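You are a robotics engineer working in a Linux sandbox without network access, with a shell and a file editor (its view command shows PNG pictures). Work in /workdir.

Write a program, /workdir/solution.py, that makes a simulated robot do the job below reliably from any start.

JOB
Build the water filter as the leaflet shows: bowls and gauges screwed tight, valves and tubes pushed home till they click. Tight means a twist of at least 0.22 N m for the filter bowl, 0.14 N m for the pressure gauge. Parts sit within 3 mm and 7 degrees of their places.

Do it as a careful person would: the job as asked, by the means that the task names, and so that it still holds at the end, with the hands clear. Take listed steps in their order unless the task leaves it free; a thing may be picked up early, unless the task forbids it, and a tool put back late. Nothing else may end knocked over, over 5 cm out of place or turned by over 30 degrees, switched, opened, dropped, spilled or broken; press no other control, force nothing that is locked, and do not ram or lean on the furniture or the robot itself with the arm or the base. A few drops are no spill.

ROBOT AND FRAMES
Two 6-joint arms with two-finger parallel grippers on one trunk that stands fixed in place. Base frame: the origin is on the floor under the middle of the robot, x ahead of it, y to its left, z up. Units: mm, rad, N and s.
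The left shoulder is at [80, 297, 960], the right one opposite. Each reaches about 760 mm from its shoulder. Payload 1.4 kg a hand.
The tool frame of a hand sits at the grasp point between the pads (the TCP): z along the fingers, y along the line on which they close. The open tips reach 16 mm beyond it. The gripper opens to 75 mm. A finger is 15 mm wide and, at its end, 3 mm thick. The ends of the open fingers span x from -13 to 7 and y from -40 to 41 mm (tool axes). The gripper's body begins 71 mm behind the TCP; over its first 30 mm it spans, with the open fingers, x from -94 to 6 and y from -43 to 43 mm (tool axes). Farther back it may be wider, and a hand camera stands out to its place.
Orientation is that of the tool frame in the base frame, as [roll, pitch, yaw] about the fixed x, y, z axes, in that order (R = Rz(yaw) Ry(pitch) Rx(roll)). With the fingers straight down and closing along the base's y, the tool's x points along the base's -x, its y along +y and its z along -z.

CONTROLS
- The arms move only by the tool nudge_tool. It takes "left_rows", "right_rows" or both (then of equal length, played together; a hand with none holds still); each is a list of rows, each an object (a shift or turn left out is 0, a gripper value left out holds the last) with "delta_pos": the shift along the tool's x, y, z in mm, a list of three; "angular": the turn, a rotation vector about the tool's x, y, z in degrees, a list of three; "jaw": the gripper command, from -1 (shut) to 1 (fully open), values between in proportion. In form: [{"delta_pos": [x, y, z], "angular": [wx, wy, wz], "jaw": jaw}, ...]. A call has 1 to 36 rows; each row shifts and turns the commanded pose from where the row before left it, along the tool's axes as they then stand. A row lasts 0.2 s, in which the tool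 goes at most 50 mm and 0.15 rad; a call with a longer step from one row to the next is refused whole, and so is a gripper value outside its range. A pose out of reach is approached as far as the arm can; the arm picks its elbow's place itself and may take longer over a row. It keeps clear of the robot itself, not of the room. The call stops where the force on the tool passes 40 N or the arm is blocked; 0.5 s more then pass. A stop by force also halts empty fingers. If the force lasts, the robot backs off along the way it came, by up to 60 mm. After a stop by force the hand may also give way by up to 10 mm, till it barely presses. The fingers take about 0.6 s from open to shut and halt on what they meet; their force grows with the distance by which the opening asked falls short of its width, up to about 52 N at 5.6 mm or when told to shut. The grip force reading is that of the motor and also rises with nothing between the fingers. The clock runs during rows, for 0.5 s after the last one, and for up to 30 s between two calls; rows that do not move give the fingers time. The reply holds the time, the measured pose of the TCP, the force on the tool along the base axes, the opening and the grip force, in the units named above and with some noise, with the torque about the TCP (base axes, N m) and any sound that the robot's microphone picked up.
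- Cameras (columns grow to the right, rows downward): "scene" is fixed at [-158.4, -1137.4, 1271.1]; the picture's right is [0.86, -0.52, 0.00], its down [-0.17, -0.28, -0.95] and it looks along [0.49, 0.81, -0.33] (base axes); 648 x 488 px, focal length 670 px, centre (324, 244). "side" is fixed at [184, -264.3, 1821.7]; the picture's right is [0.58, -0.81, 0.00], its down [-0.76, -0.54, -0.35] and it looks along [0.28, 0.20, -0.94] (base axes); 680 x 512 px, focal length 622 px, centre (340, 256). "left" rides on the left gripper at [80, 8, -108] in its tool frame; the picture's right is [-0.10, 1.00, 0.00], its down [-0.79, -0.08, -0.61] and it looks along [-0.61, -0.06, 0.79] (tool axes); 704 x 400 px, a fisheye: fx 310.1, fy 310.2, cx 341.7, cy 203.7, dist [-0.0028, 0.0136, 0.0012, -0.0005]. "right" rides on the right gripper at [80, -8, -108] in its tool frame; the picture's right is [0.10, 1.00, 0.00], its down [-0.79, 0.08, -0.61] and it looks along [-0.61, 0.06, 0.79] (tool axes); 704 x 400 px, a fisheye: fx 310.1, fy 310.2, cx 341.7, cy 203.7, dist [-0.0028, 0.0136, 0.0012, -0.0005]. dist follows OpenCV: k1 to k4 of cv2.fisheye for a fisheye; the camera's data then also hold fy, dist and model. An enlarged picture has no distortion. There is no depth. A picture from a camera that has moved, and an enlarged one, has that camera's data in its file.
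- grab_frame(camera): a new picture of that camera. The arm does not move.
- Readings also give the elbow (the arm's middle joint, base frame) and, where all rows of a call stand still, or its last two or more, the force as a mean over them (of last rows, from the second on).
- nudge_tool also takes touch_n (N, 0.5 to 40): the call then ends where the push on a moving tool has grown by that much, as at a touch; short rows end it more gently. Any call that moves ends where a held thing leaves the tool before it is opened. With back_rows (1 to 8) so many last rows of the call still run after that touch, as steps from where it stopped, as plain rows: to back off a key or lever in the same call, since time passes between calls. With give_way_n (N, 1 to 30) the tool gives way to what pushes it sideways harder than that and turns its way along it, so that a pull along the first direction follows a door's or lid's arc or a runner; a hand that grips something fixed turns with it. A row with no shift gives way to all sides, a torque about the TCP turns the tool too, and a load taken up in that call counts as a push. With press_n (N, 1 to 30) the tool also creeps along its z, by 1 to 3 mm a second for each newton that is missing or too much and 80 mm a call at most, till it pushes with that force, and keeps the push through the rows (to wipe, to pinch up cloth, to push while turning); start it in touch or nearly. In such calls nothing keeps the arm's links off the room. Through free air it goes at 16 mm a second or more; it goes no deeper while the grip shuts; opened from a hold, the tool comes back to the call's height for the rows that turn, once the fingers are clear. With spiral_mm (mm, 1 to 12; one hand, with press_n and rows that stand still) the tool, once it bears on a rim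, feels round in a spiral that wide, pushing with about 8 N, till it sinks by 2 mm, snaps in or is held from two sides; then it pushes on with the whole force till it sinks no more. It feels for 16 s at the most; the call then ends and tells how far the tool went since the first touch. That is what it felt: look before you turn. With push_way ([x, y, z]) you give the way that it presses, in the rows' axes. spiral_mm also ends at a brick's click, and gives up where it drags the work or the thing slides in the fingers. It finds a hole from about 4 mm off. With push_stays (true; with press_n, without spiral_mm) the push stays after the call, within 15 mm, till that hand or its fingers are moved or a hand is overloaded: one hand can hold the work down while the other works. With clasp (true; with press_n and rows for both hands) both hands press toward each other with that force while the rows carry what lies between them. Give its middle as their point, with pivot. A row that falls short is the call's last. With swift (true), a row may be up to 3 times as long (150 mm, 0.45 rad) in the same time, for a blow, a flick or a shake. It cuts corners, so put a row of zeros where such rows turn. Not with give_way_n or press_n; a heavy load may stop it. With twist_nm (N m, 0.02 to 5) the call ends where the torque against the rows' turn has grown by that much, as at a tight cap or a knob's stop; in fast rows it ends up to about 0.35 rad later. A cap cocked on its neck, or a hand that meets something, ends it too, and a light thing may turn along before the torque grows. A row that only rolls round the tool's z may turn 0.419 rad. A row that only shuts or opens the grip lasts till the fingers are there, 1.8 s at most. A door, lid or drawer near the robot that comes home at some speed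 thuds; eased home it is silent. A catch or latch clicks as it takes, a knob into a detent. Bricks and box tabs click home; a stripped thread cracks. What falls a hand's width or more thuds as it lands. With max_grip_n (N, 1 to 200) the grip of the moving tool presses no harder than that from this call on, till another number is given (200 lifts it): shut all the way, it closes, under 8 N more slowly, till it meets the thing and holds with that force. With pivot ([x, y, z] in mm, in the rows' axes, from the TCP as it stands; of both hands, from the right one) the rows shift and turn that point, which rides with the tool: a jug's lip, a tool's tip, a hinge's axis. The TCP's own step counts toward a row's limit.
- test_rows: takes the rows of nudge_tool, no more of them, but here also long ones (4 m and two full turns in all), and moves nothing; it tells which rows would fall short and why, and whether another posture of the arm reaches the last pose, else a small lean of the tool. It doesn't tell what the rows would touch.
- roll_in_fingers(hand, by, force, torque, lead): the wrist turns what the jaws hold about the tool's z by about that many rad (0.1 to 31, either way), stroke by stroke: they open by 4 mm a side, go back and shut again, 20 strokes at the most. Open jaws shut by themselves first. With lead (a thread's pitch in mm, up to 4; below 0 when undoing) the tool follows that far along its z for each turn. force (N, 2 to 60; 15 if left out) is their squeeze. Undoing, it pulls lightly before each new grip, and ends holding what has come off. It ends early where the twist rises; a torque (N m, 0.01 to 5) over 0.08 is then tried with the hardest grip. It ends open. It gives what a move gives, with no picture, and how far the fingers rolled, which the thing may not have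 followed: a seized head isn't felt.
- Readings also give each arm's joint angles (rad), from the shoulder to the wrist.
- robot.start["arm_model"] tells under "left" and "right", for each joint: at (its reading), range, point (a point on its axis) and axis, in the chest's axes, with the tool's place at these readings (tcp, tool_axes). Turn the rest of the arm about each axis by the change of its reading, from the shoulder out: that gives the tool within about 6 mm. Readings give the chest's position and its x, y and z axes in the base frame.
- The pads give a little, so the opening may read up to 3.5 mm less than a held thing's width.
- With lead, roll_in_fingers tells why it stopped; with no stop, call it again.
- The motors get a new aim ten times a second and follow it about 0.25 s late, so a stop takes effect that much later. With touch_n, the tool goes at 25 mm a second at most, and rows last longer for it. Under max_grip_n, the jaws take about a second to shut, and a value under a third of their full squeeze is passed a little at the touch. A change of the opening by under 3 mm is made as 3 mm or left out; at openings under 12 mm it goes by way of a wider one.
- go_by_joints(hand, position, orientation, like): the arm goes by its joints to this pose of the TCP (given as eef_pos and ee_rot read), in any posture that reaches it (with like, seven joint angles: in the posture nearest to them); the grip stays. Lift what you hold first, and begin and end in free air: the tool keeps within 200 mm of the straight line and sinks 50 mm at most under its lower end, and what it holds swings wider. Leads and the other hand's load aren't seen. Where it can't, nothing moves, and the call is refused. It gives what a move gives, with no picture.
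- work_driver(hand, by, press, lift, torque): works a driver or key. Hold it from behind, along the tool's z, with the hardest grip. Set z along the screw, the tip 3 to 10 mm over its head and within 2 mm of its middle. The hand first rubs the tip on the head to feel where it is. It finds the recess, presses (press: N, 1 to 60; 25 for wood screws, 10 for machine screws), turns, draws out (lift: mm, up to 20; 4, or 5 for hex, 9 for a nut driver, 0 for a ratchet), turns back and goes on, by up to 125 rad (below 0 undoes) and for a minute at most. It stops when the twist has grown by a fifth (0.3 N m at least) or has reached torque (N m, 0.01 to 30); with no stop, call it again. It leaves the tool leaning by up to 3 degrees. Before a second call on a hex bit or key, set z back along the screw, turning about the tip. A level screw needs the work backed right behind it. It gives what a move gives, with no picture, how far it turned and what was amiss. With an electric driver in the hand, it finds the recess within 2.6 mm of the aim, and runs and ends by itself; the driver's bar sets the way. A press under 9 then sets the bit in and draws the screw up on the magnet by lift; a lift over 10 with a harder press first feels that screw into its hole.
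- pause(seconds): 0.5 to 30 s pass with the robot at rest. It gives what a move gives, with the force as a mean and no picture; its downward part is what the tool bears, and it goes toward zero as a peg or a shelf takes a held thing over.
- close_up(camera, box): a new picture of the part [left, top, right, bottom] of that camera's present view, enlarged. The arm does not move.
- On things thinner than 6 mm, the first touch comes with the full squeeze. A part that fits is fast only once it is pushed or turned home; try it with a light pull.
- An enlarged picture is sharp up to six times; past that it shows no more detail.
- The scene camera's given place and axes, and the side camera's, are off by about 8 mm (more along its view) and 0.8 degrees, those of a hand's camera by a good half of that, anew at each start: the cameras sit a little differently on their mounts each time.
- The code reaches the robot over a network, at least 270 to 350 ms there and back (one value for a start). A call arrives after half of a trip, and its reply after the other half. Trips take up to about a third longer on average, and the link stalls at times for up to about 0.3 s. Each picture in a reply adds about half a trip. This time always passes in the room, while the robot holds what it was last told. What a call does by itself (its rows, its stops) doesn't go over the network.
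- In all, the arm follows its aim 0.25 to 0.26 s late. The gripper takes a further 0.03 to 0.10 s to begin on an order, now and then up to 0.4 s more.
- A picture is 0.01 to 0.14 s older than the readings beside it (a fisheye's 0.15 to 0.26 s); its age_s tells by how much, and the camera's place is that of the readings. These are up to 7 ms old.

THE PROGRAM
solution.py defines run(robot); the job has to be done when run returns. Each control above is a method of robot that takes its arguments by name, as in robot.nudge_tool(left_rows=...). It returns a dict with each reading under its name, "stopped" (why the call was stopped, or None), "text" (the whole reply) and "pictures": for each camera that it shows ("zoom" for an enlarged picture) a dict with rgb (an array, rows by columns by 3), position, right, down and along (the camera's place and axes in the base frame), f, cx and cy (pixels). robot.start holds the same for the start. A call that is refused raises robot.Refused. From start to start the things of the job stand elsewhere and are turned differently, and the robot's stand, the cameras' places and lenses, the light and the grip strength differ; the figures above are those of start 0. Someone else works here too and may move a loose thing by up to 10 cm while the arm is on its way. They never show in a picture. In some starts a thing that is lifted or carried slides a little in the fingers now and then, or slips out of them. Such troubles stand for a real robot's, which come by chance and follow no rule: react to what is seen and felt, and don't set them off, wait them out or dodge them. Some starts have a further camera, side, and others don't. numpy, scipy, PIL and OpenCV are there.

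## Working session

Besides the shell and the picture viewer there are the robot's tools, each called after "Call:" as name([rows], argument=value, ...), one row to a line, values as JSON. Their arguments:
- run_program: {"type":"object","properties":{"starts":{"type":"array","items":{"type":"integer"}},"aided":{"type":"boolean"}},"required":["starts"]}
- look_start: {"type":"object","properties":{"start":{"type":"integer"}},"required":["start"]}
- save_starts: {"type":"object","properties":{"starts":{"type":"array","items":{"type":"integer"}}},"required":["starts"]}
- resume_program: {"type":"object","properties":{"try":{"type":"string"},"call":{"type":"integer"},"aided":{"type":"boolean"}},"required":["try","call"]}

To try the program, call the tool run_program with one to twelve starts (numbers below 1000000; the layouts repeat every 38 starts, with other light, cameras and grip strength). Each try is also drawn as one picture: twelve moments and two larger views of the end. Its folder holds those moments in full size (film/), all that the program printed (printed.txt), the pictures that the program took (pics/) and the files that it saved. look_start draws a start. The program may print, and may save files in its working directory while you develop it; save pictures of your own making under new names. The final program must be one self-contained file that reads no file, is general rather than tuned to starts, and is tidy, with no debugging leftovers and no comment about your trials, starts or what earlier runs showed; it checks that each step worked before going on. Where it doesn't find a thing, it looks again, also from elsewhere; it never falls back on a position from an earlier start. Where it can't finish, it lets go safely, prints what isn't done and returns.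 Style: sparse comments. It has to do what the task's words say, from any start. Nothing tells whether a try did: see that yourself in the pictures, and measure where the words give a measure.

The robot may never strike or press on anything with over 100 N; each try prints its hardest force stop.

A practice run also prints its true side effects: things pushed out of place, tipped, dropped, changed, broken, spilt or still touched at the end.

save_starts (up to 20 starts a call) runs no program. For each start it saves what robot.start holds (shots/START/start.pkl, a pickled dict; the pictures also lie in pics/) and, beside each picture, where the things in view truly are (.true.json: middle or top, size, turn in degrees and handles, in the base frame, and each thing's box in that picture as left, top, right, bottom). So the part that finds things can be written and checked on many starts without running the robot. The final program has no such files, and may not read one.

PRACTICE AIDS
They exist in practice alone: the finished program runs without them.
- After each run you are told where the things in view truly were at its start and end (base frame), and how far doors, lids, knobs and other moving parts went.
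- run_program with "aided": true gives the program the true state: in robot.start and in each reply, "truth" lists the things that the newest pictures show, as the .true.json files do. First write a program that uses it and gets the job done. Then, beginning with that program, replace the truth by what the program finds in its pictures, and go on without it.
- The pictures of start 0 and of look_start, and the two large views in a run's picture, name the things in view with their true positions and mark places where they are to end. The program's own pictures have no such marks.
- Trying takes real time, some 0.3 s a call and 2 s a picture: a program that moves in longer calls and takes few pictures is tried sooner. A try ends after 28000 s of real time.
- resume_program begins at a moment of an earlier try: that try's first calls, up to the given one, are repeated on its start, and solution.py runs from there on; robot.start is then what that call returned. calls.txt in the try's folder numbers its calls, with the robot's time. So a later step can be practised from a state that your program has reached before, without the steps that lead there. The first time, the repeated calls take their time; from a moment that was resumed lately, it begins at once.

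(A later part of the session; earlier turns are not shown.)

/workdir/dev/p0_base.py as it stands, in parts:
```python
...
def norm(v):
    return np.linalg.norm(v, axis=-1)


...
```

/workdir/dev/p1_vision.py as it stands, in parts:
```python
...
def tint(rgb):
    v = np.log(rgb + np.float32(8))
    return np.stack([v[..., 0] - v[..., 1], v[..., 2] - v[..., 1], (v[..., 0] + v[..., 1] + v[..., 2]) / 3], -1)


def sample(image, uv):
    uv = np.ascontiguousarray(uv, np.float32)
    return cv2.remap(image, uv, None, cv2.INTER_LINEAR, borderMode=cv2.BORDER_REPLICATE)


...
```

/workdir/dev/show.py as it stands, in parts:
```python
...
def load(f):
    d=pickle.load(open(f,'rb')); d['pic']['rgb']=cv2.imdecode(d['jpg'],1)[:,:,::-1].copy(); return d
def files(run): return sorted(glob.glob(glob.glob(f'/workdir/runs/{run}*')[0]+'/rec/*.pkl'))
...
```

```bash
cd /workdir/dev; cat p8_job.py hooks.py
```

```text
# ---------------------------------------------------------------- the job

# where to try a fitting, in turn: along the camera's line of sight, which is known least well, and across it
TRIES = [spot for r, first in ((1.3, 0), (2.4, 0), (1.3, 0.5), (3.2, 0.5))
         for spot in [(0, 0)] * 2 + [(1.2 * r * np.cos(a), r * np.sin(a)) for a in (first + np.array([0, 3, 1, 4, 2, 5])) * 60 * DEG]]
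# pitch, grip force, and the rise of the twist (N m) that counts as tight
THREADS = {BOWL: (3.0, 28.0, 0.26), GAUGE: (1.67, 20.0, 0.16)}


class Job(Hands):
    """Puts each part into its seat."""

    def __init__(self, robot):
        super().__init__(robot)
        self.steps = steps()

    def poise(self, arm, seat, goal):
        """Lines the held part up just over its fitting."""
        if seat.kind is GASKET:
            for above in range(9, -1, -3):
                if self.squashed(arm):
                    arm.line(shift(z=seat.entry + above) @ goal @ inv(arm.load[1]), 6.0)
                    arm.play([arm.command] * 2)
            if self.at_neck(arm) and arm.squeeze < 15:
                arm.grip(25.0)
            return self.align(arm, shift(z=seat.entry + 4.5) @ goal, rise=4.0)
        arm.settle(shift(z=seat.lift) @ goal @ inv(arm.load[1]), 4.0)
        self.check_grip(arm)
        if seat.kind is BOWL:
            self.align(arm, shift(z=seat.lift - 5) @ goal, 2.2)
        self.align(arm, shift(z=seat.entry + 7) @ goal)

    def enter(self, arm, seat, goal):
        """Lowers the held part into its fitting; where it lands on the rim, it is tried a little aside."""
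        depth, ring, look = min(seat.entry - seat.free, 7), seat.kind is GASKET, True
        inside = seat.entry - 0.55 * depth
        for count, (along, across) in enumerate(TRIES, 1):
            if look:
                self.poise(arm, seat, goal)
            sight = unit((goal - arm.camera(arm.x))[:3, 3] * [1, 1, 0])
            aim = shift(*(along * sight + across * np.cross(Z, sight) + (seat.entry - depth - 2) * Z)) @ goal
            arm.hop(aim @ inv(arm.load[1]), arm.load[1][:3, 3], (depth + 8) * Z, free=False)
            look = ring or count % 8 == 0 or (self.held(arm) - goal)[2, 3] < inside
            if look:
                arm.relax()
                seen = self.look_over(arm, goal[:3, 3]) or not ring or self.measure_grip(arm)
                off = between(goal, self.held(arm))
                raised = off[2] + seat.kind.solids[0].r * norm(off[3:5])
                if seen and off[2] < inside and raised < seat.entry - 1.5 - ring and norm(off[:2]) < 7 and norm(off[3:5]) < 8 * DEG:
                    return
                arm.line(shift(z=seat.entry + 4 - off[2]) @ arm.T, 5.0)
                if ring:
                    self.measure_grip(arm)
        raise Trouble(f'the {seat.kind.name} does not go in')

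    def push(self, arm, force):
        """Bears straight down on the held part, and eases off again."""
        lead, ramp = arm.lead(arm.q, arm.load[1][:3, 3], force), np.linspace(0, 1, int(force / 3) + 3)
        return arm.play([arm.q + u * lead for u in (*ramp[1:], 1, 1, 1, *ramp[-2::-1], 0)], free=False)

    def fit_gasket(self, arm, seat, goal):
        self.enter(arm, seat, goal)
        self.lower(arm, goal, seat.drop - 2)
        self.let_go(arm)

    def fit_cartridge(self, arm, seat, goal):
        self.enter(arm, seat, goal)
        self.lower(arm, goal, -3)
        self.push(arm, 6.0)
        self.let_go(arm)

    def fit_plug(self, arm, seat, goal):
        """A valve or a tube is pushed ever harder till it clicks."""
        self.enter(arm, seat, goal)
        clicks = arm.clicks
        self.lower(arm, goal, seat.free - 1)
        for force in (6, 12, 17, 22, 27, 32, 36):
            self.push(arm, force)
            if arm.clicks > clicks:
                seat.begun.fast = True
                return self.let_go(arm)
        raise Trouble(f'the {seat.kind.name} does not click')

    def fit_threaded(self, arm, seat, goal):
        self.enter(arm, seat, goal)
        self.lower(arm, goal, seat.free - 1)
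        self.let_go(arm)
        seat.begun.T, seat.strokes = shift(z=seat.free) @ seat.T, []

    def tighten(self, seat, part):
        """Takes a new hold of a part that stands on its thread, and screws it down."""
        arm, grasp, angle = Planner(self, part).wrench(part.T)
        self.use(arm)
        self.travel(arm, arm.joints(part.T @ grasp @ shift(z=-STANDOFF)), part.kind.widths.min() + SPARE + 2)
        self.fix(arm, self.look_seat(arm, part), part.centre)
        self.reach_in(arm, part.T @ grasp)
        tight, needed = 0, THREADS[part.kind][2]
        for _ in np.arange(0, 6.5, angle / (2 * np.pi)):
            turns, twist = self.stroke(arm, seat, grasp, angle)
            tight += turns > 2.4 and twist > np.median([t for n, t in seat.strokes if n <= 2.4]) + needed
            if tight == 2:
                arm.line(arm.T @ shift(z=-STANDOFF))
                return arm
            arm.follow([arm.joints(part.T @ rz(-a) @ grasp) for a in np.linspace(angle, 0, 7)[1:]], 30.0)
            arm.settle(part.T @ grasp, 2.0)
        raise Trouble(f'the {part.kind.name} does not get tight')

    def stroke(self, arm, seat, grasp, angle):
        """Grips, turns and opens again; the pads slip once the part is well tight. Returns the turns so far and the twist."""
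        part, (pitch, force, _), turns = seat.begun, THREADS[seat.kind], seat.turns + angle / (2 * np.pi)
        axis = apply(inv(grasp), grasp[2, 3] * Z)
        arm.grip(force * np.clip(1 + 0.3 * (turns - 3.6), 1, 1.5))
        if abs(arm.gap - part.kind.widths.min()) > 6:
            raise Trouble(f'the fingers missed the {part.kind.name}')
        way = [arm.joints(shift(z=-pitch * a / (2 * np.pi)) @ part.T @ rz(-a) @ grasp) for a in np.linspace(0, angle, 7)[1:]]
        aims = [q + arm.lead(q, axis, 2.5) for q in arm.paced(way, 20.0)]
        stopped = arm.play([*aims, aims[-1]], free=False)
        twist = arm.twist(axis)
        arm.relax()
        arm.relax(part.kind.widths.min() + SPARE + 2)
        if stopped:
            raise Trouble(f'the hand was stopped while turning the {part.kind.name}')
        part.T = shift(z=-min(pitch * angle / (2 * np.pi), part.T[2, 3] - seat.T[2, 3])) @ part.T
        seat.strokes.append((turns, twist))
        return turns, twist

    def look_seat(self, arm, part):
        ends = [(0, np.clip(part.centre[1] + y, -180, 180), DECK) for y in (-110, 110)]
        return arm.look(np.vstack([corners(part.centre, part.radius + 10), ends]))

    def check(self, arm, seat, part, high=0.0):
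        """Whether the part is seen in its seat, or up to so high above it. If not, it is noted as it was seen, or as lost."""
        seen = None
        for turn in range(4):
            part.T = shift(z=high / 2) @ seat.T
            if turn or norm(arm.T[:3, 3] - part.centre) > 200:
                self.face(arm, part.centre, 240, 0.3 + turn)
            view = self.look_seat(arm, part)
            if self.fix(arm, view, part.centre):
                view.contrast, prior = 0.01, spread([2.5, 2.5, 2.5 + high / 3], 0.5 if part.fast else 3) * (1 if turn < 2 else 8)
                fit = view.fit([part], self.bodies(part) + arm.own(), part.centre, spun(prior, part.kind, part.T))
                # a gauge's case and a valve's glossy flank hardly stand out against the deck
                if fit.share > (0.35 if part.kind in [GAUGE, *VALVES] else 0.55) and fit.count > 25:
                    seen, rise = motion(fit.step, part.centre) @ part.T, np.clip(fit.step[2], -high / 2, high / 2)
                    if norm(fit.step[:3] - rise * Z) < 3 and norm(fit.step[3:]) < 6 * DEG:
                        part.T = shift(z=rise) @ part.T
                        return True
        part.home, part.T = seat.T, seen
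        return False

    def choose(self, seat):
        """A part for the seat and its next move; where none can be taken as it lies, one is drawn in and there is no move yet."""
        self.survey()
        loose = [p for p in self.placed(seat.kind) if not p.fitted]
        others = [s for step in self.steps for s in step if s.kind is seat.kind and not s.part]
        free = [p for p in loose if seat.holds(p.T)] or [p for p in loose if not any(s.holds(p.T) for s in others)]
        for part in sorted(free, key=lambda p: norm(p.centre - seat.T[:3, 3])):
            if part.kind in TUBES and abs(part.T[2, 2]) < 0.5 and part.T[0, 2] < 0:
                # either end of a tube may go in; the nearer one suits the wrist
                part.T = part.T @ shift(z=part.kind.height) @ rx(np.pi)
            with contextlib.suppress(Trouble):
                return part, Planner(self, part).plan(seat)
        if not free or seat.holds(free[0].T):
            raise Trouble(f'no {seat.kind.name} can be taken')
        part = free[self.rng.integers(len(free))]
        if self.refresh(self.arms[int(part.centre[1] < 0)], part):
            self.draw_in(part)
        return part, None

    def place(self, seat):
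        """Takes a part to the seat, by way of rests on the bench if need be. Returns the arm that did it."""
        fit = (self.fit_gasket if seat.kind is GASKET else self.fit_cartridge if seat.kind in CARTRIDGES
               else self.fit_threaded if seat.kind in THREADS else self.fit_plug)
        for _ in range(8):
            part, move = self.choose(seat)
            if move and self.refresh(move.arm, part):
                move = Planner(self, part).plan(seat)
                self.take(move.arm, part, move.grip, move.heading)
                if move.last:
                    seat.begun = part
                    if not self.at_neck(move.arm):
                        self.bring(move.arm, shift(z=seat.lift) @ move.goal)
                    fit(move.arm, seat, move.goal)
                    return move.arm
                self.put_down(move.arm, move.goal)
        raise Trouble('too many moves')

    def stays(self, arm, seat):
        """Whether an earlier try has left a part at the seat that need not be taken out again."""
        part, threaded = seat.begun, seat.kind in THREADS
        if not part or not seat.holds(part.home if part.T is None else part.T):
            return False
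        sound = part.fast or (seat.turns < 6 if threaded else seat.kind not in VALVES + TUBES)
        return self.check(arm, seat, part, seat.free * threaded) and sound

    def fill(self, seat):
        arm = self.arms[int(seat.T[1, 3] < 0)]
        if not self.stays(arm, seat):
            arm = self.place(seat)
        if seat.kind in THREADS:
            arm = self.tighten(seat, seat.begun)
        if not self.check(arm, seat, seat.begun):
            raise Trouble(f'the {seat.kind.name} is not in its seat')
        seat.part, seat.begun.fitted = seat.begun, True
        for arm in self.arms:
            arm.snags = []

    def withdraw(self):
        """Puts down what a hand holds, and takes the hands off the work."""
        for arm in self.arms:
            arm.snags.append(arm.T)
            with contextlib.suppress(Trouble, self.robot.Refused):
                if arm.load and self.at_neck(arm):
                    self.let_go(arm)
                if arm.load:
                    arm.relax()
                    self.lift(arm)
                    self.put_down(arm, Planner(self, arm.load[0]).spare(arm))
            with contextlib.suppress(Trouble, self.robot.Refused):
                if not arm.load:
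                    self.back_off(arm)

    def attempt(self, work, *arguments):
        try:
            work(*arguments)
            return True
        except (Trouble, self.robot.Refused) as trouble:
            print(f'Trying again: {trouble}.')
            self.withdraw()
            return False

    def build(self):
        if not all(any(self.attempt(self.calibrate, arm) for _ in range(3)) for arm in self.arms):
            return
        self.survey()
        self.find_furniture()
        self.surveyed = True
        for step in self.steps:
            for _, seat, _ in itertools.product(range(4), step, range(2)):
                if not seat.part:
                    self.attempt(self.fill, seat)
            if not all(seat.part for seat in step):
                return

    def park(self):
        for arm in self.arms:
            if arm.load:
                self.let_go(arm)
            self.travel(arm, self.rest_pose(arm))


def run(robot):
    job = Job(robot)
    job.build()
    any(job.attempt(job.park) for _ in range(3))
    left = [seat.kind.name for step in job.steps for seat in step if not seat.part]
    print('Not fitted: ' + ', '.join(left) + '.' if left else 'The water filter is built.')
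import dv, os, time, pickle, functools
from dv import *
class S: out=None; n=0; calls=0; t0=time.time(); sim=0; truth=None; M=None; pic=None; fits=[]; quiet=False; lastview=None; bench=None
def say(*a): print(f'[{S.calls:4d} {time.time()-S.t0:5.0f}s]',*a,flush=True,file=S.out)
def d6(d): return (np.asarray(d)/[1,1,1,DEG,DEG,DEG]).round(1)
S.known=[]; S.active=None; S.troubles=[]; S.cap=12; S.same=5
def watch():
    if S.M is None or S.bench is None: return
    p=S.active; here=None
    if p is not None:
        a=next((a for a in S.bench.arms if a.load and a.load[0] is p),None)
        here=apply(a.T@a.load[1] if a else p.T if p.T is not None else p.home,p.middle)
    for t in S.truth:
        c=np.array(t['centre'])-S.M
        old=min((k for k in S.known if k[0]==t['name']),key=lambda k:norm(k[1]-c),default=None)
        if old is not None and norm(old[1]-c)>30: old=None
        if here is not None and p.kind.name in t['name'] and norm(c-here)<35:
            S.known=[k for k in S.known if k is not old]; continue
        if old is None: S.known.append([t['name'],c,t['yaw'],t.get('tilt',0)]); continue
        dy=(t['yaw']-old[2]+180)%360-180
        if norm(old[1]-c)>1.9 or abs(dy)>1.5 or abs(t.get('tilt',0)-old[3])>2:
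            say('   NUDGED',t['name'],old[1],'by',c-old[1],'yaw',dy,'tilt',t.get('tilt')); old[1:]=c,t['yaw'],t.get('tilt',0)
class Spy:
    def __init__(s,robot):
        S.out=open('log.txt','a'); s.r=robot; s.start=robot.start; s.Refused=robot.Refused; os.makedirs('rec',exist_ok=True); s.took(robot.start)
    def took(s,r):
        if 'truth' in r:
            S.truth=r['truth']
            g=[t['centre'] for t in r['truth'] if 'gasket' in t['name']]
            if S.M is None and len(g)==3: S.M=np.mean(g,0)*[1,1,0]+[150,0,740]
            watch()
    def __getattr__(s,name):
        def call(**kw):
            r=getattr(s.r,name)(**kw); S.calls+=1; s.took(r)
            if r.get('stopped'): say('   STOP',name,str(r['stopped'])[:200])
            snd=[l for l in r.get('text','').splitlines() if l and not l.startswith(('left','right','time','chest','stop')) and name!='close_up']
            if snd: say('   TEXT',snd,{k:v for k,v in r.items() if not k.startswith(('left','right','time','chest','text','pictures','truth','stopped'))})
            S.last=r
            if name=='close_up': S.pic=r['pictures']['zoom']
            return r
        return call
@(lambda f:(setattr(Arm,'play',(lambda old:lambda *a,**k:f(old,*a,**k))(Arm.play)),f)[1])
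def _trace(old,a,path,gap=None,free=True,**k):
    T0=a.T
    try: return old(a,path,gap,free,**k)
    finally:
        T=a.T; G=a.frames(path[-1])[-1]; b=S.bench; who=sys._getframe(2).f_code.co_name
        fr=sys._getframe(2); names=[]
        while fr and len(names)<3:
            if '/p' in fr.f_code.co_filename[-20:]: names.append(fr.f_code.co_name)
            fr=fr.f_back
        room=clearance(*a.balls(a.q[None]),b.bodies(S.active),-10)[0] if b else 0
        with open('trace.txt','a') as f: print(S.calls,a.name[0],'<'.join(names),len(path),'at',T[:3,3].round(1),'moved',d6(between(T0,T)),'short',d6(between(T,G)),rel(a),'room %.1f'%room,'q',a.q.round(2),file=f)
def flush():
    if S.lastview is None: return
    v,meta=S.lastview; S.lastview=None
    meta['fits']=S.fits; S.fits=[]; meta['T1']=v.T; meta['balance']=v.balance
    pickle.dump(meta,open(f'rec/{meta["n"]:04d}.pkl','wb'))
def hook(cls,name):
    def deco(f):
        old=getattr(cls,name); setattr(cls,name,lambda *a,**k: f(old,*a,**k)); return f
    return deco
@hook(Arm,'look')
def _(old,arm,*a,**k):
    flush(); v=old(arm,*a,**k); p=S.pic
    S.lastview=v,dict(n=S.calls,pic={k:x for k,x in p.items() if k!='rgb'},jpg=cv2.imencode('.jpg',p['rgb'][:,:,::-1],[cv2.IMWRITE_JPEG_QUALITY,96,cv2.IMWRITE_JPEG_SAMPLING_FACTOR,cv2.IMWRITE_JPEG_SAMPLING_FACTOR_444])[1],
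        T0=v.T,hand=arm.name,tool=arm.T,gap=arm.gap,truth=S.truth,M=S.M,q=arm.q,x=arm.x,P=arm.P,parts=[(q.kind.name,q.T,q.fitted) for q in S.bench.parts] if S.bench else None)
    return v
@hook(View,'fit')
def _(old,v,bodies,others,pivot,prior,*a,**k):
    F=old(v,bodies,others,pivot,prior,*a,**k)
    P,s,pa,pb=v.edges([b.at(motion(F.step,pivot)@b.T) for b in bodies],others)
    name=next((k.name for k in KINDS if k.solids is bodies[0].solids),'manifold' if bodies[0].solids is MANIFOLD.solids else 'other')
    if len(P):
        off,like,n=v.offsets(P,s,pa,pb,3); S.fits.append((name,F.share,F.count,v.pixel(P).astype(np.float32),(abs(off)<1.3+v.f/1500)&(like>0.35)))
    if not S.quiet: say(f'      fit {name} share {F.share:.2f} n {F.count} step',d6(F.step),'sd',d6(np.sqrt(np.diag(prior))),f'f {v.f:.0f}')
    return F
KINDS=[GASKET,BOWL,GAUGE,*CARTRIDGES,*VALVES,*TUBES]
def compare(part):
    if S.truth is None or S.M is None or part.T is None: return ''
    c=apply(part.T,[0,0,part.kind.height/2]); ts=[t for t in S.truth if part.kind.name in t['name']]
    if not ts: return 'no truth'
    t=min(ts,key=lambda t:norm(np.array(t['centre'])-S.M-c))
    return f"err {(c-(np.array(t['centre'])-S.M)).round(1)} yaw {np.arctan2(part.T[1,2],part.T[0,2])/DEG:.0f}/{t['yaw']} tilt {np.arccos(np.clip(part.T[2,2],-1,1))/DEG:.1f}/{t['tilt']}"
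@hook(Bench,'see')
def _(old,b,arm,view,part,*a,**k):
    r=old(b,arm,view,part,*a,**k); say('   see',part.kind.name,r,(part.centre.round(1),compare(part)) if r else ''); return r
@hook(Bench,'__init__')
def _(old,b,*a): old(b,*a); S.bench=b
@hook(Bench,'route')
def _(old,b,*a):
    t=time.time(); r=old(b,*a)
    if time.time()-t>3: say('   route',len(r),f'{time.time()-t:.1f}s')
    return r
def state(arm): return ' '.join(f'{n} {(arm.x[s]/([1,1,1,DEG,DEG,DEG] if n in("base","mount") else DEG)).round(2)}' for n,s in dict(base=BASE,off=OFFSET,sag=SAG,lash=LASH,mount=MOUNT).items())
import io
REG=[*KINDS,*[k.solids for k in KINDS],*[k.hull for k in KINDS],MANIFOLD,LEAFLET.solids,LEAFLET.hull,RACK.solids,HOLDER.solids]
def save(b):
    class P(pickle.Pickler):
        def persistent_id(s,o):
            if isinstance(o,Spy): return -1
            return next((i for i,r in enumerate(REG) if r is o),None) if isinstance(o,(list,Body)) else None
    for a in b.arms: a.reply={k:v for k,v in a.reply.items() if k!='pictures'}
    with open(f'state{S.calls:04d}.pkl','wb') as f: P(f).dump((b,S.calls,S.M))
def restore(path,robot=None):
    class U(pickle.Unpickler):
        def persistent_load(s,i): return robot if i==-1 else REG[i]
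    b,S.calls,S.M=U(open(path,'rb')).load(); S.bench=b
    for p in b.parts:
        Body.__init__(p,p.kind.solids,p.T,p.kind.hull)
        if not hasattr(p,'home'): p.home=p.kind.rests[0]
        if not hasattr(p,'fast'): p.fast=False
        if not hasattr(p,'fallen'): p.fallen=False
        if not hasattr(p,'taken'): p.taken=p.gripped
    for a in b.arms:
        if not hasattr(a,'snags'): a.snags=[]
        if not hasattr(a,'drift'): a.drift=0.0
        if not hasattr(a,'skews'): a.skews=[]
        if not hasattr(a,'borne'): a.borne=a.squeeze=0
    for s in sum(getattr(b,'steps',[]),[]):
        if not hasattr(s,'strokes'): s.strokes,s.begun=[],s.part
    if not hasattr(b,'surveyed'):
        b.surveyed=True; b.steps=steps()
        for a in b.arms: a.clicks=0
        for st in b.steps:
            for s in st: s.part=next((p for p in b.parts if p.fitted and p.kind is s.kind and norm(p.T[:3,3]-s.T[:3,3])<9),None)
    return b

def resume(robot,run):
    spy=Spy(robot); b=restore(run if run.endswith('.pkl') else sorted(glob.glob(f'/workdir/runs/{run}*/state*.pkl'))[-1],spy)
    b.__class__=globals().get('Job',Hands); return b
def rel(arm):
    r=arm.reply; n=arm.name
    return f"F {np.round(r[n+'_contact_force'],1)} M {np.round(r[n+'_torque'],2)} gap {r[n+'_finger_gap']:.1f} grip {r[n+'_grasp_force']:.1f}"
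def held(arm):
    p,G=arm.load; T=arm.T@G; q=Part(p.kind); q.T=T
    return f'held at {T[:3,3].round(1)} lean {(T[:2,2]/DEG).round(1)} '+compare(q)
def snap(arm,points):
    v=arm.look(points); return v

@hook(Arm,'grip')
def _(old,arm,*a,**k):
    r=old(arm,*a,**k); say('   grip',rel(arm)); return r
@hook(Arm,'settle')
def _(old,arm,goal,tol=1.0,point=(0,0,0),*a,**k):
    n=S.calls; r=old(arm,goal,tol,point,*a,**k)
    if S.calls>n and not S.quiet: say(f'      settle {S.calls-n} calls tol {tol} left',d6(between(arm.T@shift(*point),goal@shift(*point))))
    return r
@hook(Hands,'see_held')
def _(old,b,arm,*a,**k):
    r=old(b,arm,*a,**k); say('   see_held',r,held(arm)); return r

def truth_of(b,arm,part):
    if S.truth is None: return ''
    c=part.centre if part.T is not None else apply(arm.T@arm.load[1],part.middle)
    ts=[t for t in S.truth if part.kind.name in t['name']]
    if not ts: return 'no truth'
    t=min(ts,key=lambda t:norm(np.array(t['centre'])-S.M-c)); return f"TRUE {np.array(t['centre'])-S.M} yaw {t['yaw']} tilt {t['tilt']}"

def old_state(b):
    for a in b.arms: a.x[2]+=1.0
    for p in b.parts:
        if p.T is not None: p.T=shift(z=1.0)@p.T
@hook(Planner,'plan')
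def _(old,p,seat):
    t=time.time(); m=old(p,seat); k=p.kind
    say(f'plan {k.name} at {p.part.centre.round()} c{m.cost:.1f} {m.arm.name} h{k.levels[m.grip]:.0f} t{k.tilts[m.grip]/DEG:.0f} {m.heading/DEG:.0f}','seat' if m.last else f'rest {m.goal[:3,3].round()} {m.goal[2,2]:.0f}',f'{time.time()-t:.1f}s'); return m
@hook(Arm,'hop')
def _(old,arm,goal,point,back,**k):
    r=old(arm,goal,point,back,**k)
    if k or getattr(S,'hops',0): say('   peck' if k else '   hop',d6(between(goal@shift(*point),arm.T@shift(*point))),f'el {arm.q[2]:.2f}',rel(arm) if k else '')
    return r
@hook(Hands,'lower')
def _(old,b,arm,goal,h,*a):
    r=old(b,arm,goal,h,*a); say(f'   lower to {h:.1f} got',(b.held(arm)[:3,3]-goal[:3,3]).round(1),rel(arm)); return r
@hook(Arm,'twist')
def _(old,arm,*a):
    r=old(arm,*a); say(f'   twist {r:.2f}',rel(arm)); return r
@hook(Job,'check')
def _(old,b,arm,seat,part,*a):
    r=old(b,arm,seat,part,*a); q=Part(part.kind); q.T=seat.T
    say('check',part.kind.name,r,None if part.T is None else d6(between(seat.T,part.T)),truth_of(b,arm,q),'want',apply(seat.T,[0,0,part.kind.height/2])); return r
@hook(Job,'fill')
def _(old,b,seat):
    try: return old(b,seat)
    finally: save(b)
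def feet(name):
    return [(np.round(np.array(t['centre'][:2])-S.M[:2]).tolist(),t['foot_top_z'][0]-740,t['yaw'],t['tilt']) for t in S.truth if name in t['name'] and t['foot_top_z'][0]>760 and np.hypot(*(np.array(t['centre'][:2])-S.M[:2]))<200]

@hook(Job,'push')
def _(old,b,arm,f):
    r=old(b,arm,f); say('   push',f,'z %.1f'%b.held(arm)[2,3],rel(arm)); return r
@hook(Job,'attempt')
def _(old,b,work,*a):
    def w(*a):
        try: return work(*a)
        except Exception as t: say('TROUBLE',type(t).__name__,t); raise
    r=old(b,w,*a)
    if not r:
        save(b); S.troubles.append(sum(bool(s.part) for st in b.steps for s in st))
        if len(S.troubles)>=S.cap or S.troubles.count(S.troubles[-1])>=S.same: say('ABORT'); raise Abort()
    return r
@hook(Job,'find_furniture')
def _(old,b):
    old(b); b.surveyed=True; say('surveyed; lost',[p.kind.name for p in b.lost()]); save(b)
@hook(Hands,'put_down')
def _(old,b,arm,T):
    p=arm.load[0]; old(b,arm,T); say('put',p.kind.name,p.centre.round(1)); save(b)
@hook(Job,'enter')
def _(old,b,arm,seat,goal):
    n=S.calls; save(b); old(b,arm,seat,goal); say('entered',seat.kind.name,S.calls-n,'calls')
def carry_on(b):
    try:
        for step in b.steps:
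            for _, seat, _ in itertools.product(range(4), step, range(2)):
                if not seat.part: b.attempt(b.fill, seat)
            if not all(seat.part for seat in step): break
        b.attempt(b.park); say('LEFT',[s.kind.name for st in b.steps for s in st if not s.part])
    except Abort: pass
    finally: flush()
def whole(robot,upto=None):
    S.quiet=True
    if upto: old=dv.steps; dv.steps=lambda: old()[:upto] if isinstance(upto,int) else [old()[k] for k in upto]
    try: dv.run(Spy(robot)); say('LEFT',[s.kind.name for st in S.bench.steps for s in st if not s.part])
    except Abort: pass
    finally: flush()

@hook(Hands,'take')
def _(old,b,arm,part,*a):
    S.active=part; return old(b,arm,part,*a)

@hook(Planner,'wrench')
def _(old,p,T):
    t=time.time(); a,g,s=old(p,T); say(f'wrench {a.name} z',g[:3,2].round(2),f'span {s/DEG:.0f} {time.time()-t:.1f}s'); return a,g,s

@hook(Job,'choose')
def _(old,b,seat):
    try: r=old(b,seat); S.none=0; return r
    except Trouble:
        S.none=getattr(S,'none',0)+1
        if S.none>=2: say('ABORT'); save(b); raise Abort()
        raise
@hook(Planner,'pinch')
def _(old,p,arm):
    t=time.time(); h=old(p,arm)
    if h:
        T=p.part.T@h[0]; say('pinch',p.kind.name,arm.name,'gap %d tilt %.0f incl %.0f el %.2f in part %s y %s %.0fs'%(h[1],np.arccos(-T[2,2])/DEG,np.arcsin(T[2,1])/DEG,arm.joints(T)[2],h[0][:3,3].round(),h[0][:3,1].round(2),time.time()-t))
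    else: say('no pinch',p.kind.name,arm.name)
    return h
@hook(Planner,'drag')
def _(old,p,arm):
    r=old(p,arm); say('drag',r[:,:3,3].round().tolist()); return r
class Abort(Exception): pass
```

```bash
cd /workdir; cat dev/g.sh dev/lg.sh; grep -n -E "gauge|TROUBLE" runs/063_start20/log.txt | cut -c1-190 | head -90
```

```text
#!/bin/bash
# g.sh RUN_startS from to [regex] [width]
awk -v a=$2 -v b=$3 '{n=substr($0,2,4)+0} n>=a && n<=b' /workdir/runs/$1/log.txt | grep -v "TEXT \['stops so\|route" | grep -E "${4:-.}" | sed 's/held at//; s/yaw [-0-9./]* //; s/M \[[^]]*\]//; s/array//; s/ *[0-9]*s\]/]/; s/  */ /g; s/; the commanded pose.*//' | cut -c1-${5:-150}
#!/bin/bash
# lg.sh RUN [grep-args]: short log
for d in /workdir/runs/$1*; do echo "== $d"; sed -n '/plan /,$p' $d/log.txt | grep -v "TEXT \['stops so\|   see [a-z ]*True\|route\|fit " | grep -E "${2:-.}" | sed 's/held at//; s/yaw [-0-9./]* //; s/  */ /g' | cut -c1-${3:-150}; done
8:[  43    96s]    see gauge True (array([-185.5,  220.2,   16.4]), 'err [-1.5  0.2  0.9] yaw -105/-98.0 tilt 0.9/0')
9:[  44    97s]    see gauge False 
10:[  45    99s]    see gauge False 
12:[  49   110s]    see gauge True (array([-144.1,  457.6,   15. ]), 'err [-1.1 -2.4 -0.5] yaw 37/44.0 tilt 0.7/0')
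21:[  64   148s]    see gauge True (array([-185.9,  218.6,   17. ]), 'err [-1.9 -1.4  1.5] yaw -106/-98.0 tilt 1.0/0')
87:[ 174   385s]    see gauge False 
106:[ 201   449s]    see gauge False 
136:[ 247   592s] TROUBLE Trouble the bowl has slid in the fingers
282:[ 647  1487s] plan gauge at [-186.  219.   17.] c2.8 left h26 t-25 45 seat 0.9s
283:[ 650  1494s]    see gauge True (array([-185.5,  219.3,   17.5]), 'err [-1.5 -0.7  2. ] yaw -117/-98.0 tilt 1.0/0')
284:[ 650  1494s] plan gauge at [-186.  219.   18.] c2.8 left h26 t-25 45 seat 0.8s
285:[ 652  1498s]    see gauge True (array([-186. ,  220.1,   19.9]), 'err [-2.1  0.   4.4] yaw -127/-98.0 tilt 1.3/0')
286:[ 653  1499s]    see gauge True (array([-185.7,  220.9,   23.8]), 'err [-1.7  0.9  8.3] yaw -137/-98.0 tilt 1.3/0')
287:[ 655  1502s]    see gauge True (array([-186. ,  221. ,   24.3]), 'err [-2.1  1.   8.8] yaw -139/-98.0 tilt 1.2/0')
290:[ 661  1511s] TROUBLE Trouble the gauge slipped out of the fingers
291:[ 666  1518s]    see gauge True (array([-185.6,  219.5,   14.6]), 'err [ 1.4 -0.5 -0.9] yaw 65/-102.0 tilt 0.7/0')
292:[ 666  1519s] plan gauge at [-186.  220.   15.] c2.8 left h26 t-25 75 seat 0.7s
293:[ 668  1523s]    see gauge True (array([-186.9,  220. ,   20.8]), 'err [-0.  -0.1  5.3] yaw -138/-102.0 tilt 4.9/0')
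294:[ 668  1523s] plan gauge at [-187.  220.   21.] c2.8 left h26 t-25 75 seat 0.6s
295:[ 670  1526s]    see gauge True (array([-186.8,  219.5,   20.4]), 'err [ 0.1 -0.6  4.8] yaw -138/-102.0 tilt 4.9/0')
296:[ 670  1527s] plan gauge at [-187.  219.   20.] c2.8 left h26 t-25 75 seat 0.7s
297:[ 672  1530s]    see gauge True (array([-187.9,  221.7,   23.4]), 'err [-1.   1.6  7.9] yaw -139/-102.0 tilt 4.7/0')
298:[ 674  1534s]    see gauge True (array([-188.2,  221.5,   24.3]), 'err [-1.3  1.4  8.8] yaw -139/-102.0 tilt 4.6/0')
304:[ 682  1553s] TROUBLE Trouble the gauge has slid in the fingers
308:[ 692  1575s] put gauge [-188.4  222.1   24.3]
309:[ 694  1578s] plan gauge at [-188.  222.   24.] c2.8 right h26 t35 60 seat 1.0s
310:[ 697  1587s]    see gauge True (array([-184.3,  220.9,   23.9]), 'err [ 1.6 -1.1  8.4] yaw -138/-102.0 tilt 4.4/0')
311:[ 697  1588s] plan gauge at [-184.  221.   24.] c2.8 right h26 t35 60 seat 0.8s
312:[ 700  1595s]    see gauge True (array([-184.3,  227.4,   21.7]), 'err [1.7 5.4 6.2] yaw -65/-102.0 tilt 0.6/0')
313:[ 702  1599s]    see gauge True (array([-184.9,  227.4,   21.2]), 'err [1.1 5.4 5.7] yaw -44/-102.0 tilt 0.7/0')
322:[ 716  1647s] entered gauge 6 calls
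367:[ 870  1981s] check gauge True [0. 0. 0. 0. 0. 0.] TRUE [  29. -148.   47.] yaw -72.0 tilt 0 want [  29.2 -148.    47. ]
368:[ 870  1981s] plan gauge at [-144.  458.   15.] c2.7 left h26 t-25 105 seat 0.5s
369:[ 873  1986s]    see gauge True (array([-144.7,  460.3,   15.4]), 'err [-1.7  0.3 -0.1] yaw 65/44.0 tilt 0.6/0')
370:[ 873  1987s] plan gauge at [-145.  460.   15.] c2.7 left h26 t-25 105 seat 0.6s
371:[ 875  1991s]    see gauge True (array([-147.3,  461.1,   17.1]), 'err [-4.3  1.1  1.6] yaw 87/44.0 tilt 0.4/0')
372:[ 877  1994s]    see gauge True (array([-147.8,  460.7,   20.5]), 'err [-4.8  0.7  5. ] yaw 121/44.0 tilt 0.2/0')
373:[ 879  1997s]    see gauge True (array([-147.9,  460.6,   21.6]), 'err [-4.9  0.6  6.1] yaw 145/44.0 tilt 0.2/0')
404:[ 918  2084s] TROUBLE Trouble the gauge has slid in the fingers
408:[ 929  2108s] put gauge [-147.6  461.    21.6]
409:[ 931  2110s] plan gauge at [-148.  461.   22.] c2.9 left h26 t40 60 seat 0.6s
410:[ 933  2113s]    see gauge True (array([-146.5,  459. ,   21.5]), 'err [-2.6 -2.   6. ] yaw 148/46.0 tilt 0.1/0')
411:[ 933  2114s] plan gauge at [-147.  459.   21.] c2.9 left h26 t40 60 seat 0.5s
412:[ 937  2120s]    see gauge True (array([-144.1,  463. ,   17.4]), 'err [-0.1  2.   1.9] yaw 12/46.0 tilt 0.5/0')
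413:[ 939  2123s]    see gauge True (array([-144.7,  462.9,   17.1]), 'err [-0.7  1.9  1.6] yaw 12/46.0 tilt 0.5/0')
422:[ 953  2160s] entered gauge 6 calls
475:[1145  2543s] check gauge True [0. 0. 0. 0. 0. 0.] TRUE [ 29. 148.  47.] yaw -89.0 tilt 0 want [ 29.2 148.   47. ]
557:[1270  2797s] TROUBLE Trouble the outlet valve is not in its seat
559:[1350  2930s] TROUBLE Trouble no outlet valve can be taken
563:[1433  3066s] TROUBLE Abort 
```

```bash
cd /workdir; cat dev/show.py; python3 dev/show.py 063_start20 3 0.75 652 653 653r 875 877 877r
```

```text
import sys,pickle,glob,cv2,numpy as np
sys.path.insert(0,'/workdir')
from mont import montage
# show.py RUN cols scale ids...   (an id picks the last picture at or before that call; suffix r = raw)
def load(f):
    d=pickle.load(open(f,'rb')); d['pic']['rgb']=cv2.imdecode(d['jpg'],1)[:,:,::-1].copy(); return d
def files(run): return sorted(glob.glob(glob.glob(f'/workdir/runs/{run}*')[0]+'/rec/*.pkl'))
if __name__=='__main__':
    ims=[]
    for a in sys.argv[4:]:
        run,a=a.split(':') if ':' in a else (sys.argv[1],a)
        f=[f for f in files(run) if int(f[-8:-4])<=int(a.rstrip('r'))][-1]; d=load(f)
        im=np.clip(d['pic']['rgb']*np.float32(d['balance'])*1.15,0,255).astype(np.uint8)[:,:,::-1].copy()
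        if not a.endswith('r'):
            best={}
            for x in d['fits']:
                if x[0] not in best or x[1]>best[x[0]][1] or x[0]=='manifold': best[x[0]]=x
            for k,(name,share,count,uv,ok) in enumerate(best.values()):
                for p,o in zip(uv,ok): cv2.circle(im,tuple(int(x) for x in np.round(p*16)),22,(0,255,0) if o else (255,0,255),-1,cv2.LINE_AA,4)
                cv2.putText(im,f'{name} {share:.2f} {count}',(5,55+22*k),0,0.65,(0,255,255),2)
        cv2.putText(im,f'{d["n"]} {d["hand"]}',(5,28),0,0.9,(0,255,255),2); ims.append(im)
    montage(ims,int(sys.argv[2]),'/tmp/m.png',float(sys.argv[3]))
```

View /tmp/m.png

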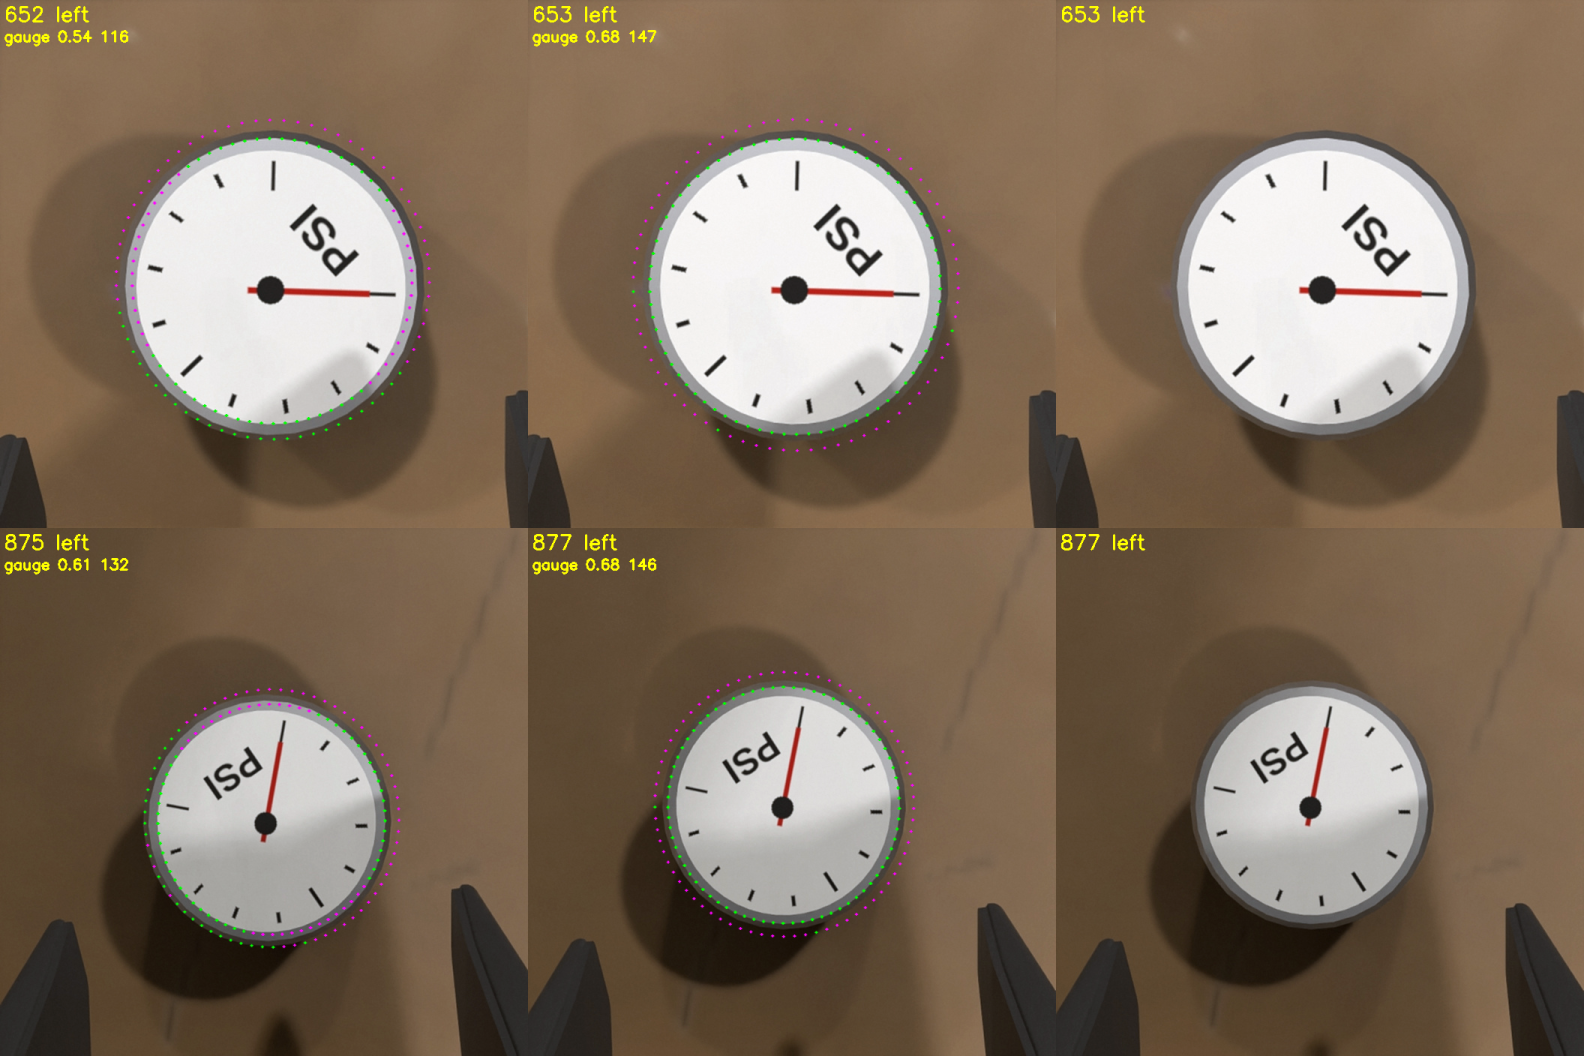

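```bash
cd /workdir/dev; cat dv.py; cat > gr.py <<'F'
import sys; sys.path.insert(0,'/workdir/dev')
from dv import *
from show import load, files
out=[]
for run,n in [('063_start20',652),('063_start20',653),('063_start20',877),('063_start20',875),('063_start20',672)]:
    f=[f for f in files(run) if int(f[-8:-4])<=n][-1]; d=load(f); im=d['pic']['rgb'].astype(np.float32)
    g=im.mean(2); blue=im[...,2]/(im[...,0]+1)
    m=((blue>0.85)&(g>0.45*g.max())).astype(np.uint8)
    cs,_=cv2.findContours(m,cv2.RETR_EXTERNAL,cv2.CHAIN_APPROX_NONE); c=max(cs,key=len); (cx,cy),(a,b),ang=cv2.fitEllipse(c)
    # hub centre
    sub=g[int(cy)-25:int(cy)+25,int(cx)-25:int(cx)+25]; red=im[int(cy)-25:int(cy)+25,int(cx)-25:int(cx)+25,0]
    v,u=np.nonzero((sub<70)&(red<70)); hx,hy=u.mean()+int(cx)-25,v.mean()+int(cy)-25
    dist=norm(d['T0'][:3,3]-(np.array(min((t for t in d['truth'] if 'gauge' in t['name']),key=lambda t:norm(np.array(t['centre'])-d['M']-d['tool'][:3,3]))['centre'])-d['M']+[0,0,17]))
    print(n,'f',round(d['pic']['f']),'dist',dist.round(1),'hub',round(hx),round(hy),'ell',round(cx),round(cy),round(a),round(b))
    r=np.arange(120,230,0.5)
    for th in np.arange(0,180,30)*DEG:
        res=[]
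        for s in (1,-1):
            p=np.stack([hx+s*r*np.cos(th),hy+s*r*np.sin(th)],-1)[None]
            t=tint(sample(cv2.GaussianBlur(im,(0,0),0.8),p))[0]; e=norm((t[2:]-t[:-2])*[1,1,1])
            pk=[k for k in range(3,len(e)-3) if e[k]==e[k-3:k+4].max() and e[k]>0.015]
            res.append([(float(round(r[k+1]*dist/d['pic']['f'],2)),float(round(t[k+5,2],1))) for k in pk if 16.5<r[k+1]*dist/d['pic']['f']<22])
        print('  ',int(th/DEG+.5),res)
F
OMP_NUM_THREADS=1 python3 gr.py
```

```text
import glob, os, pickle, sys, time
_here=os.path.dirname(os.path.abspath(__file__))
for _f in sorted(glob.glob(_here+'/p[0-9]*.py')):
    exec(compile(open(_f).read(),_f,'exec'))
sys.path.insert(0,_here+'/..')
from mont import montage
np.set_printoptions(suppress=True,precision=2,linewidth=170)
def camT(p):
    T=np.eye(4); T[:3,:3]=Rotation.from_matrix(np.array([p['right'],p['down'],p['along']]).T).as_matrix(); T[:3,3]=p['position']; return T
def draw(view,bodies,others=(),im=None,label=None):
    im=np.clip(view.rgb[:,:,::-1],0,255).astype(np.uint8).copy() if im is None else im
    P,s,a,b=view.edges(bodies,others)
    if len(P):
        off,like,n=view.offsets(P,s,a,b,3)
        for uv,o,l in zip(view.pixel(P),off,like):
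            cv2.circle(im,tuple(int(x) for x in np.round(uv*16)),20,(0,255,0) if abs(o)<1.5 and l>0.35 else (255,0,255),-1,cv2.LINE_AA,4)
    if label is not None: cv2.putText(im,str(label),(5,25),0,0.8,(0,255,255),2)
    return im
652 f 1743 dist 174.8 hub 360 386 ell 361 381 387 393
   0 [[(18.05, 5.099999904632568), (19.6, 4.300000190734863), (20.5, 4.5)], [(17.95, 5.0), (19.4, 4.5), (20.15, 4.5), (20.4, 4.5), (20.8, 4.5), (21.36, 4.5), (21.76, 4.400000095367432)]]
   30 [[(16.54, 5.300000190734863), (18.0, 5.0), (19.45, 4.300000190734863), (20.3, 4.099999904632568), (21.46, 4.099999904632568)], [(18.25, 5.099999904632568), (19.75, 4.400000095367432), (20.7, 4.400000095367432)]]
   60 [[(17.95, 4.699999809265137), (19.45, 4.099999904632568), (20.15, 4.099999904632568), (20.35, 4.099999904632568), (20.96, 4.099999904632568), (21.21, 4.099999904632568)], [(18.55, 5.099999904632568), (20.15, 4.400000095367432), (20.6, 4.400000095367432), (21.31, 4.400000095367432)]]
   90 [[(17.95, 4.699999809265137), (19.35, 4.199999809265137), (20.15, 4.199999809265137)], [(18.65, 5.199999809265137), (20.35, 4.300000190734863), (21.36, 4.5)]]
   120 [[(17.85, 4.900000095367432), (19.2, 4.199999809265137), (20.0, 3.799999952316284), (20.85, 4.0), (21.21, 4.099999904632568)], [(18.55, 5.199999809265137), (20.15, 4.300000190734863), (21.16, 4.5)]]
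   150 [[(17.8, 4.900000095367432), (19.2, 4.400000095367432), (20.0, 4.400000095367432)], [(18.3, 5.099999904632568), (19.85, 4.300000190734863), (20.85, 4.5)]]
653 f 1743 dist 173.2 hub 355 386 ell 356 381 387 393
   0 [[(17.88, 5.099999904632568), (19.47, 4.300000190734863), (20.36, 4.5)], [(17.78, 5.0), (19.27, 4.5), (19.97, 4.5), (21.06, 4.5), (21.31, 4.5), (21.75, 4.400000095367432)]]
   30 [[(17.78, 5.099999904632568), (19.27, 4.300000190734863), (20.17, 4.199999809265137), (20.61, 4.199999809265137), (21.66, 4.199999809265137)], [(18.08, 5.099999904632568), (19.57, 4.5), (20.46, 4.400000095367432)]]
   60 [[(17.83, 4.699999809265137), (19.27, 4.099999904632568), (19.97, 4.099999904632568), (20.46, 4.099999904632568), (21.26, 4.099999904632568), (21.7, 4.099999904632568)], [(18.38, 5.199999809265137), (19.97, 4.5), (20.96, 4.400000095367432)]]
   90 [[(17.78, 4.699999809265137), (19.17, 4.199999809265137), (19.77, 4.199999809265137), (20.07, 4.199999809265137)], [(17.14, 5.400000095367432), (18.48, 5.199999809265137), (20.17, 4.300000190734863), (21.16, 4.599999904632568)]]
   120 [[(17.68, 4.900000095367432), (19.07, 4.199999809265137), (19.77, 3.9000000953674316), (20.21, 3.9000000953674316), (20.96, 4.099999904632568), (21.46, 4.199999809265137)], [(18.33, 5.199999809265137), (19.97, 4.300000190734863), (20.96, 4.5)]]
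   150 [[(17.68, 5.0), (19.07, 4.400000095367432), (19.87, 4.400000095367432)], [(18.13, 5.199999809265137), (19.72, 4.300000190734863), (20.17, 4.300000190734863), (20.61, 4.5)]]
877 f 1425 dist 175.3 hub 339 367 ell 348 351 251 287
   0 [[(17.78, 4.699999809265137), (19.26, 4.099999904632568), (20.18, 4.5)], [(17.42, 4.599999904632568), (18.89, 4.099999904632568), (19.69, 3.799999952316284), (20.31, 4.0), (21.23, 4.099999904632568), (21.66, 4.199999809265137)]]
   30 [[(16.62, 5.099999904632568), (18.03, 4.599999904632568), (19.45, 4.199999809265137), (20.31, 4.300000190734863), (21.85, 4.300000190734863)], [(17.42, 4.599999904632568), (18.22, 4.599999904632568), (18.95, 4.099999904632568), (19.75, 4.199999809265137)]]
   60 [[(18.22, 4.599999904632568), (19.63, 4.0), (20.49, 4.0)], [(17.6, 4.699999809265137), (19.08, 4.400000095367432), (20.06, 4.199999809265137)]]
   90 [[(18.22, 4.5), (19.69, 3.9000000953674316), (20.62, 3.0999999046325684), (21.29, 3.0999999046325684), (21.54, 3.0999999046325684)], [(17.72, 4.900000095367432), (19.32, 4.400000095367432), (20.31, 4.199999809265137)]]
   120 [[(18.03, 4.5), (19.38, 4.0), (20.25, 3.299999952316284), (20.86, 3.299999952316284), (21.6, 3.299999952316284)], [(17.72, 5.0), (19.26, 4.400000095367432), (20.18, 4.400000095367432), (20.86, 4.400000095367432), (21.17, 4.5)]]
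   150 [[(17.66, 4.5), (19.02, 4.099999904632568), (19.82, 3.5), (20.62, 3.5999999046325684), (20.92, 3.5999999046325684), (21.66, 3.5999999046325684)], [(17.66, 5.099999904632568), (19.26, 4.300000190734863), (20.12, 4.400000095367432)]]
875 f 1407 dist 170.4 hub 338 327 ell 363 353 218 315
   0 [[(18.05, 5.099999904632568), (19.74, 4.300000190734863), (20.77, 4.400000095367432)], [(17.14, 4.199999809265137), (17.38, 4.099999904632568), (18.72, 4.199999809265137)]]
   30 [[], [(17.5, 4.199999809265137), (18.41, 4.099999904632568), (21.56, 4.199999809265137), (21.99, 4.199999809265137)]]
   60 [[], [(16.53, 4.199999809265137), (19.56, 4.199999809265137)]]
   90 [[], [(17.93, 4.199999809265137), (20.47, 4.300000190734863), (21.08, 4.400000095367432), (21.5, 4.400000095367432)]]
   120 [[], [(16.78, 4.300000190734863), (17.32, 4.400000095367432), (17.75, 4.400000095367432)]]
   150 [[(17.93, 4.699999809265137), (19.5, 4.099999904632568), (20.35, 3.5999999046325684), (21.2, 3.5), (21.68, 3.5999999046325684)], [(16.72, 4.400000095367432)]]
672 f 1499 dist 177.5 hub 333 403 ell 336 405 276 304
   0 [[(17.76, 5.0), (19.3, 4.199999809265137), (20.25, 4.400000095367432)], [(17.64, 4.599999904632568), (18.94, 4.300000190734863), (19.77, 4.300000190734863)]]
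   30 [[(17.7, 4.599999904632568), (19.18, 4.0), (19.95, 4.400000095367432)], [(18.0, 4.900000095367432), (19.42, 4.400000095367432), (20.36, 4.300000190734863), (21.31, 4.400000095367432), (21.73, 4.400000095367432)]]
   60 [[(17.58, 4.599999904632568), (19.0, 4.099999904632568), (19.54, 4.099999904632568), (21.84, 4.099999904632568)], [(18.23, 5.0), (19.89, 4.400000095367432), (20.96, 4.300000190734863)]]
   90 [[(17.46, 4.5), (18.77, 4.0), (19.54, 3.0999999046325684), (20.36, 3.200000047683716), (20.9, 3.200000047683716), (21.25, 3.200000047683716), (21.55, 3.200000047683716), (21.9, 3.200000047683716)], [(18.29, 5.0), (19.95, 4.5), (21.13, 4.300000190734863)]]
   120 [[(17.29, 4.5), (18.59, 4.099999904632568), (19.24, 3.700000047683716), (19.95, 3.700000047683716), (20.31, 3.700000047683716), (20.72, 3.700000047683716), (21.43, 3.799999952316284), (21.79, 3.700000047683716)], [(18.11, 5.0), (19.71, 4.300000190734863), (20.78, 4.400000095367432), (21.61, 4.5)]]
   150 [[(17.35, 4.599999904632568), (18.71, 4.099999904632568), (19.42, 3.799999952316284), (20.07, 4.0), (20.78, 4.199999809265137)], [(17.94, 5.0), (19.54, 4.199999809265137), (20.54, 4.400000095367432)]]
```

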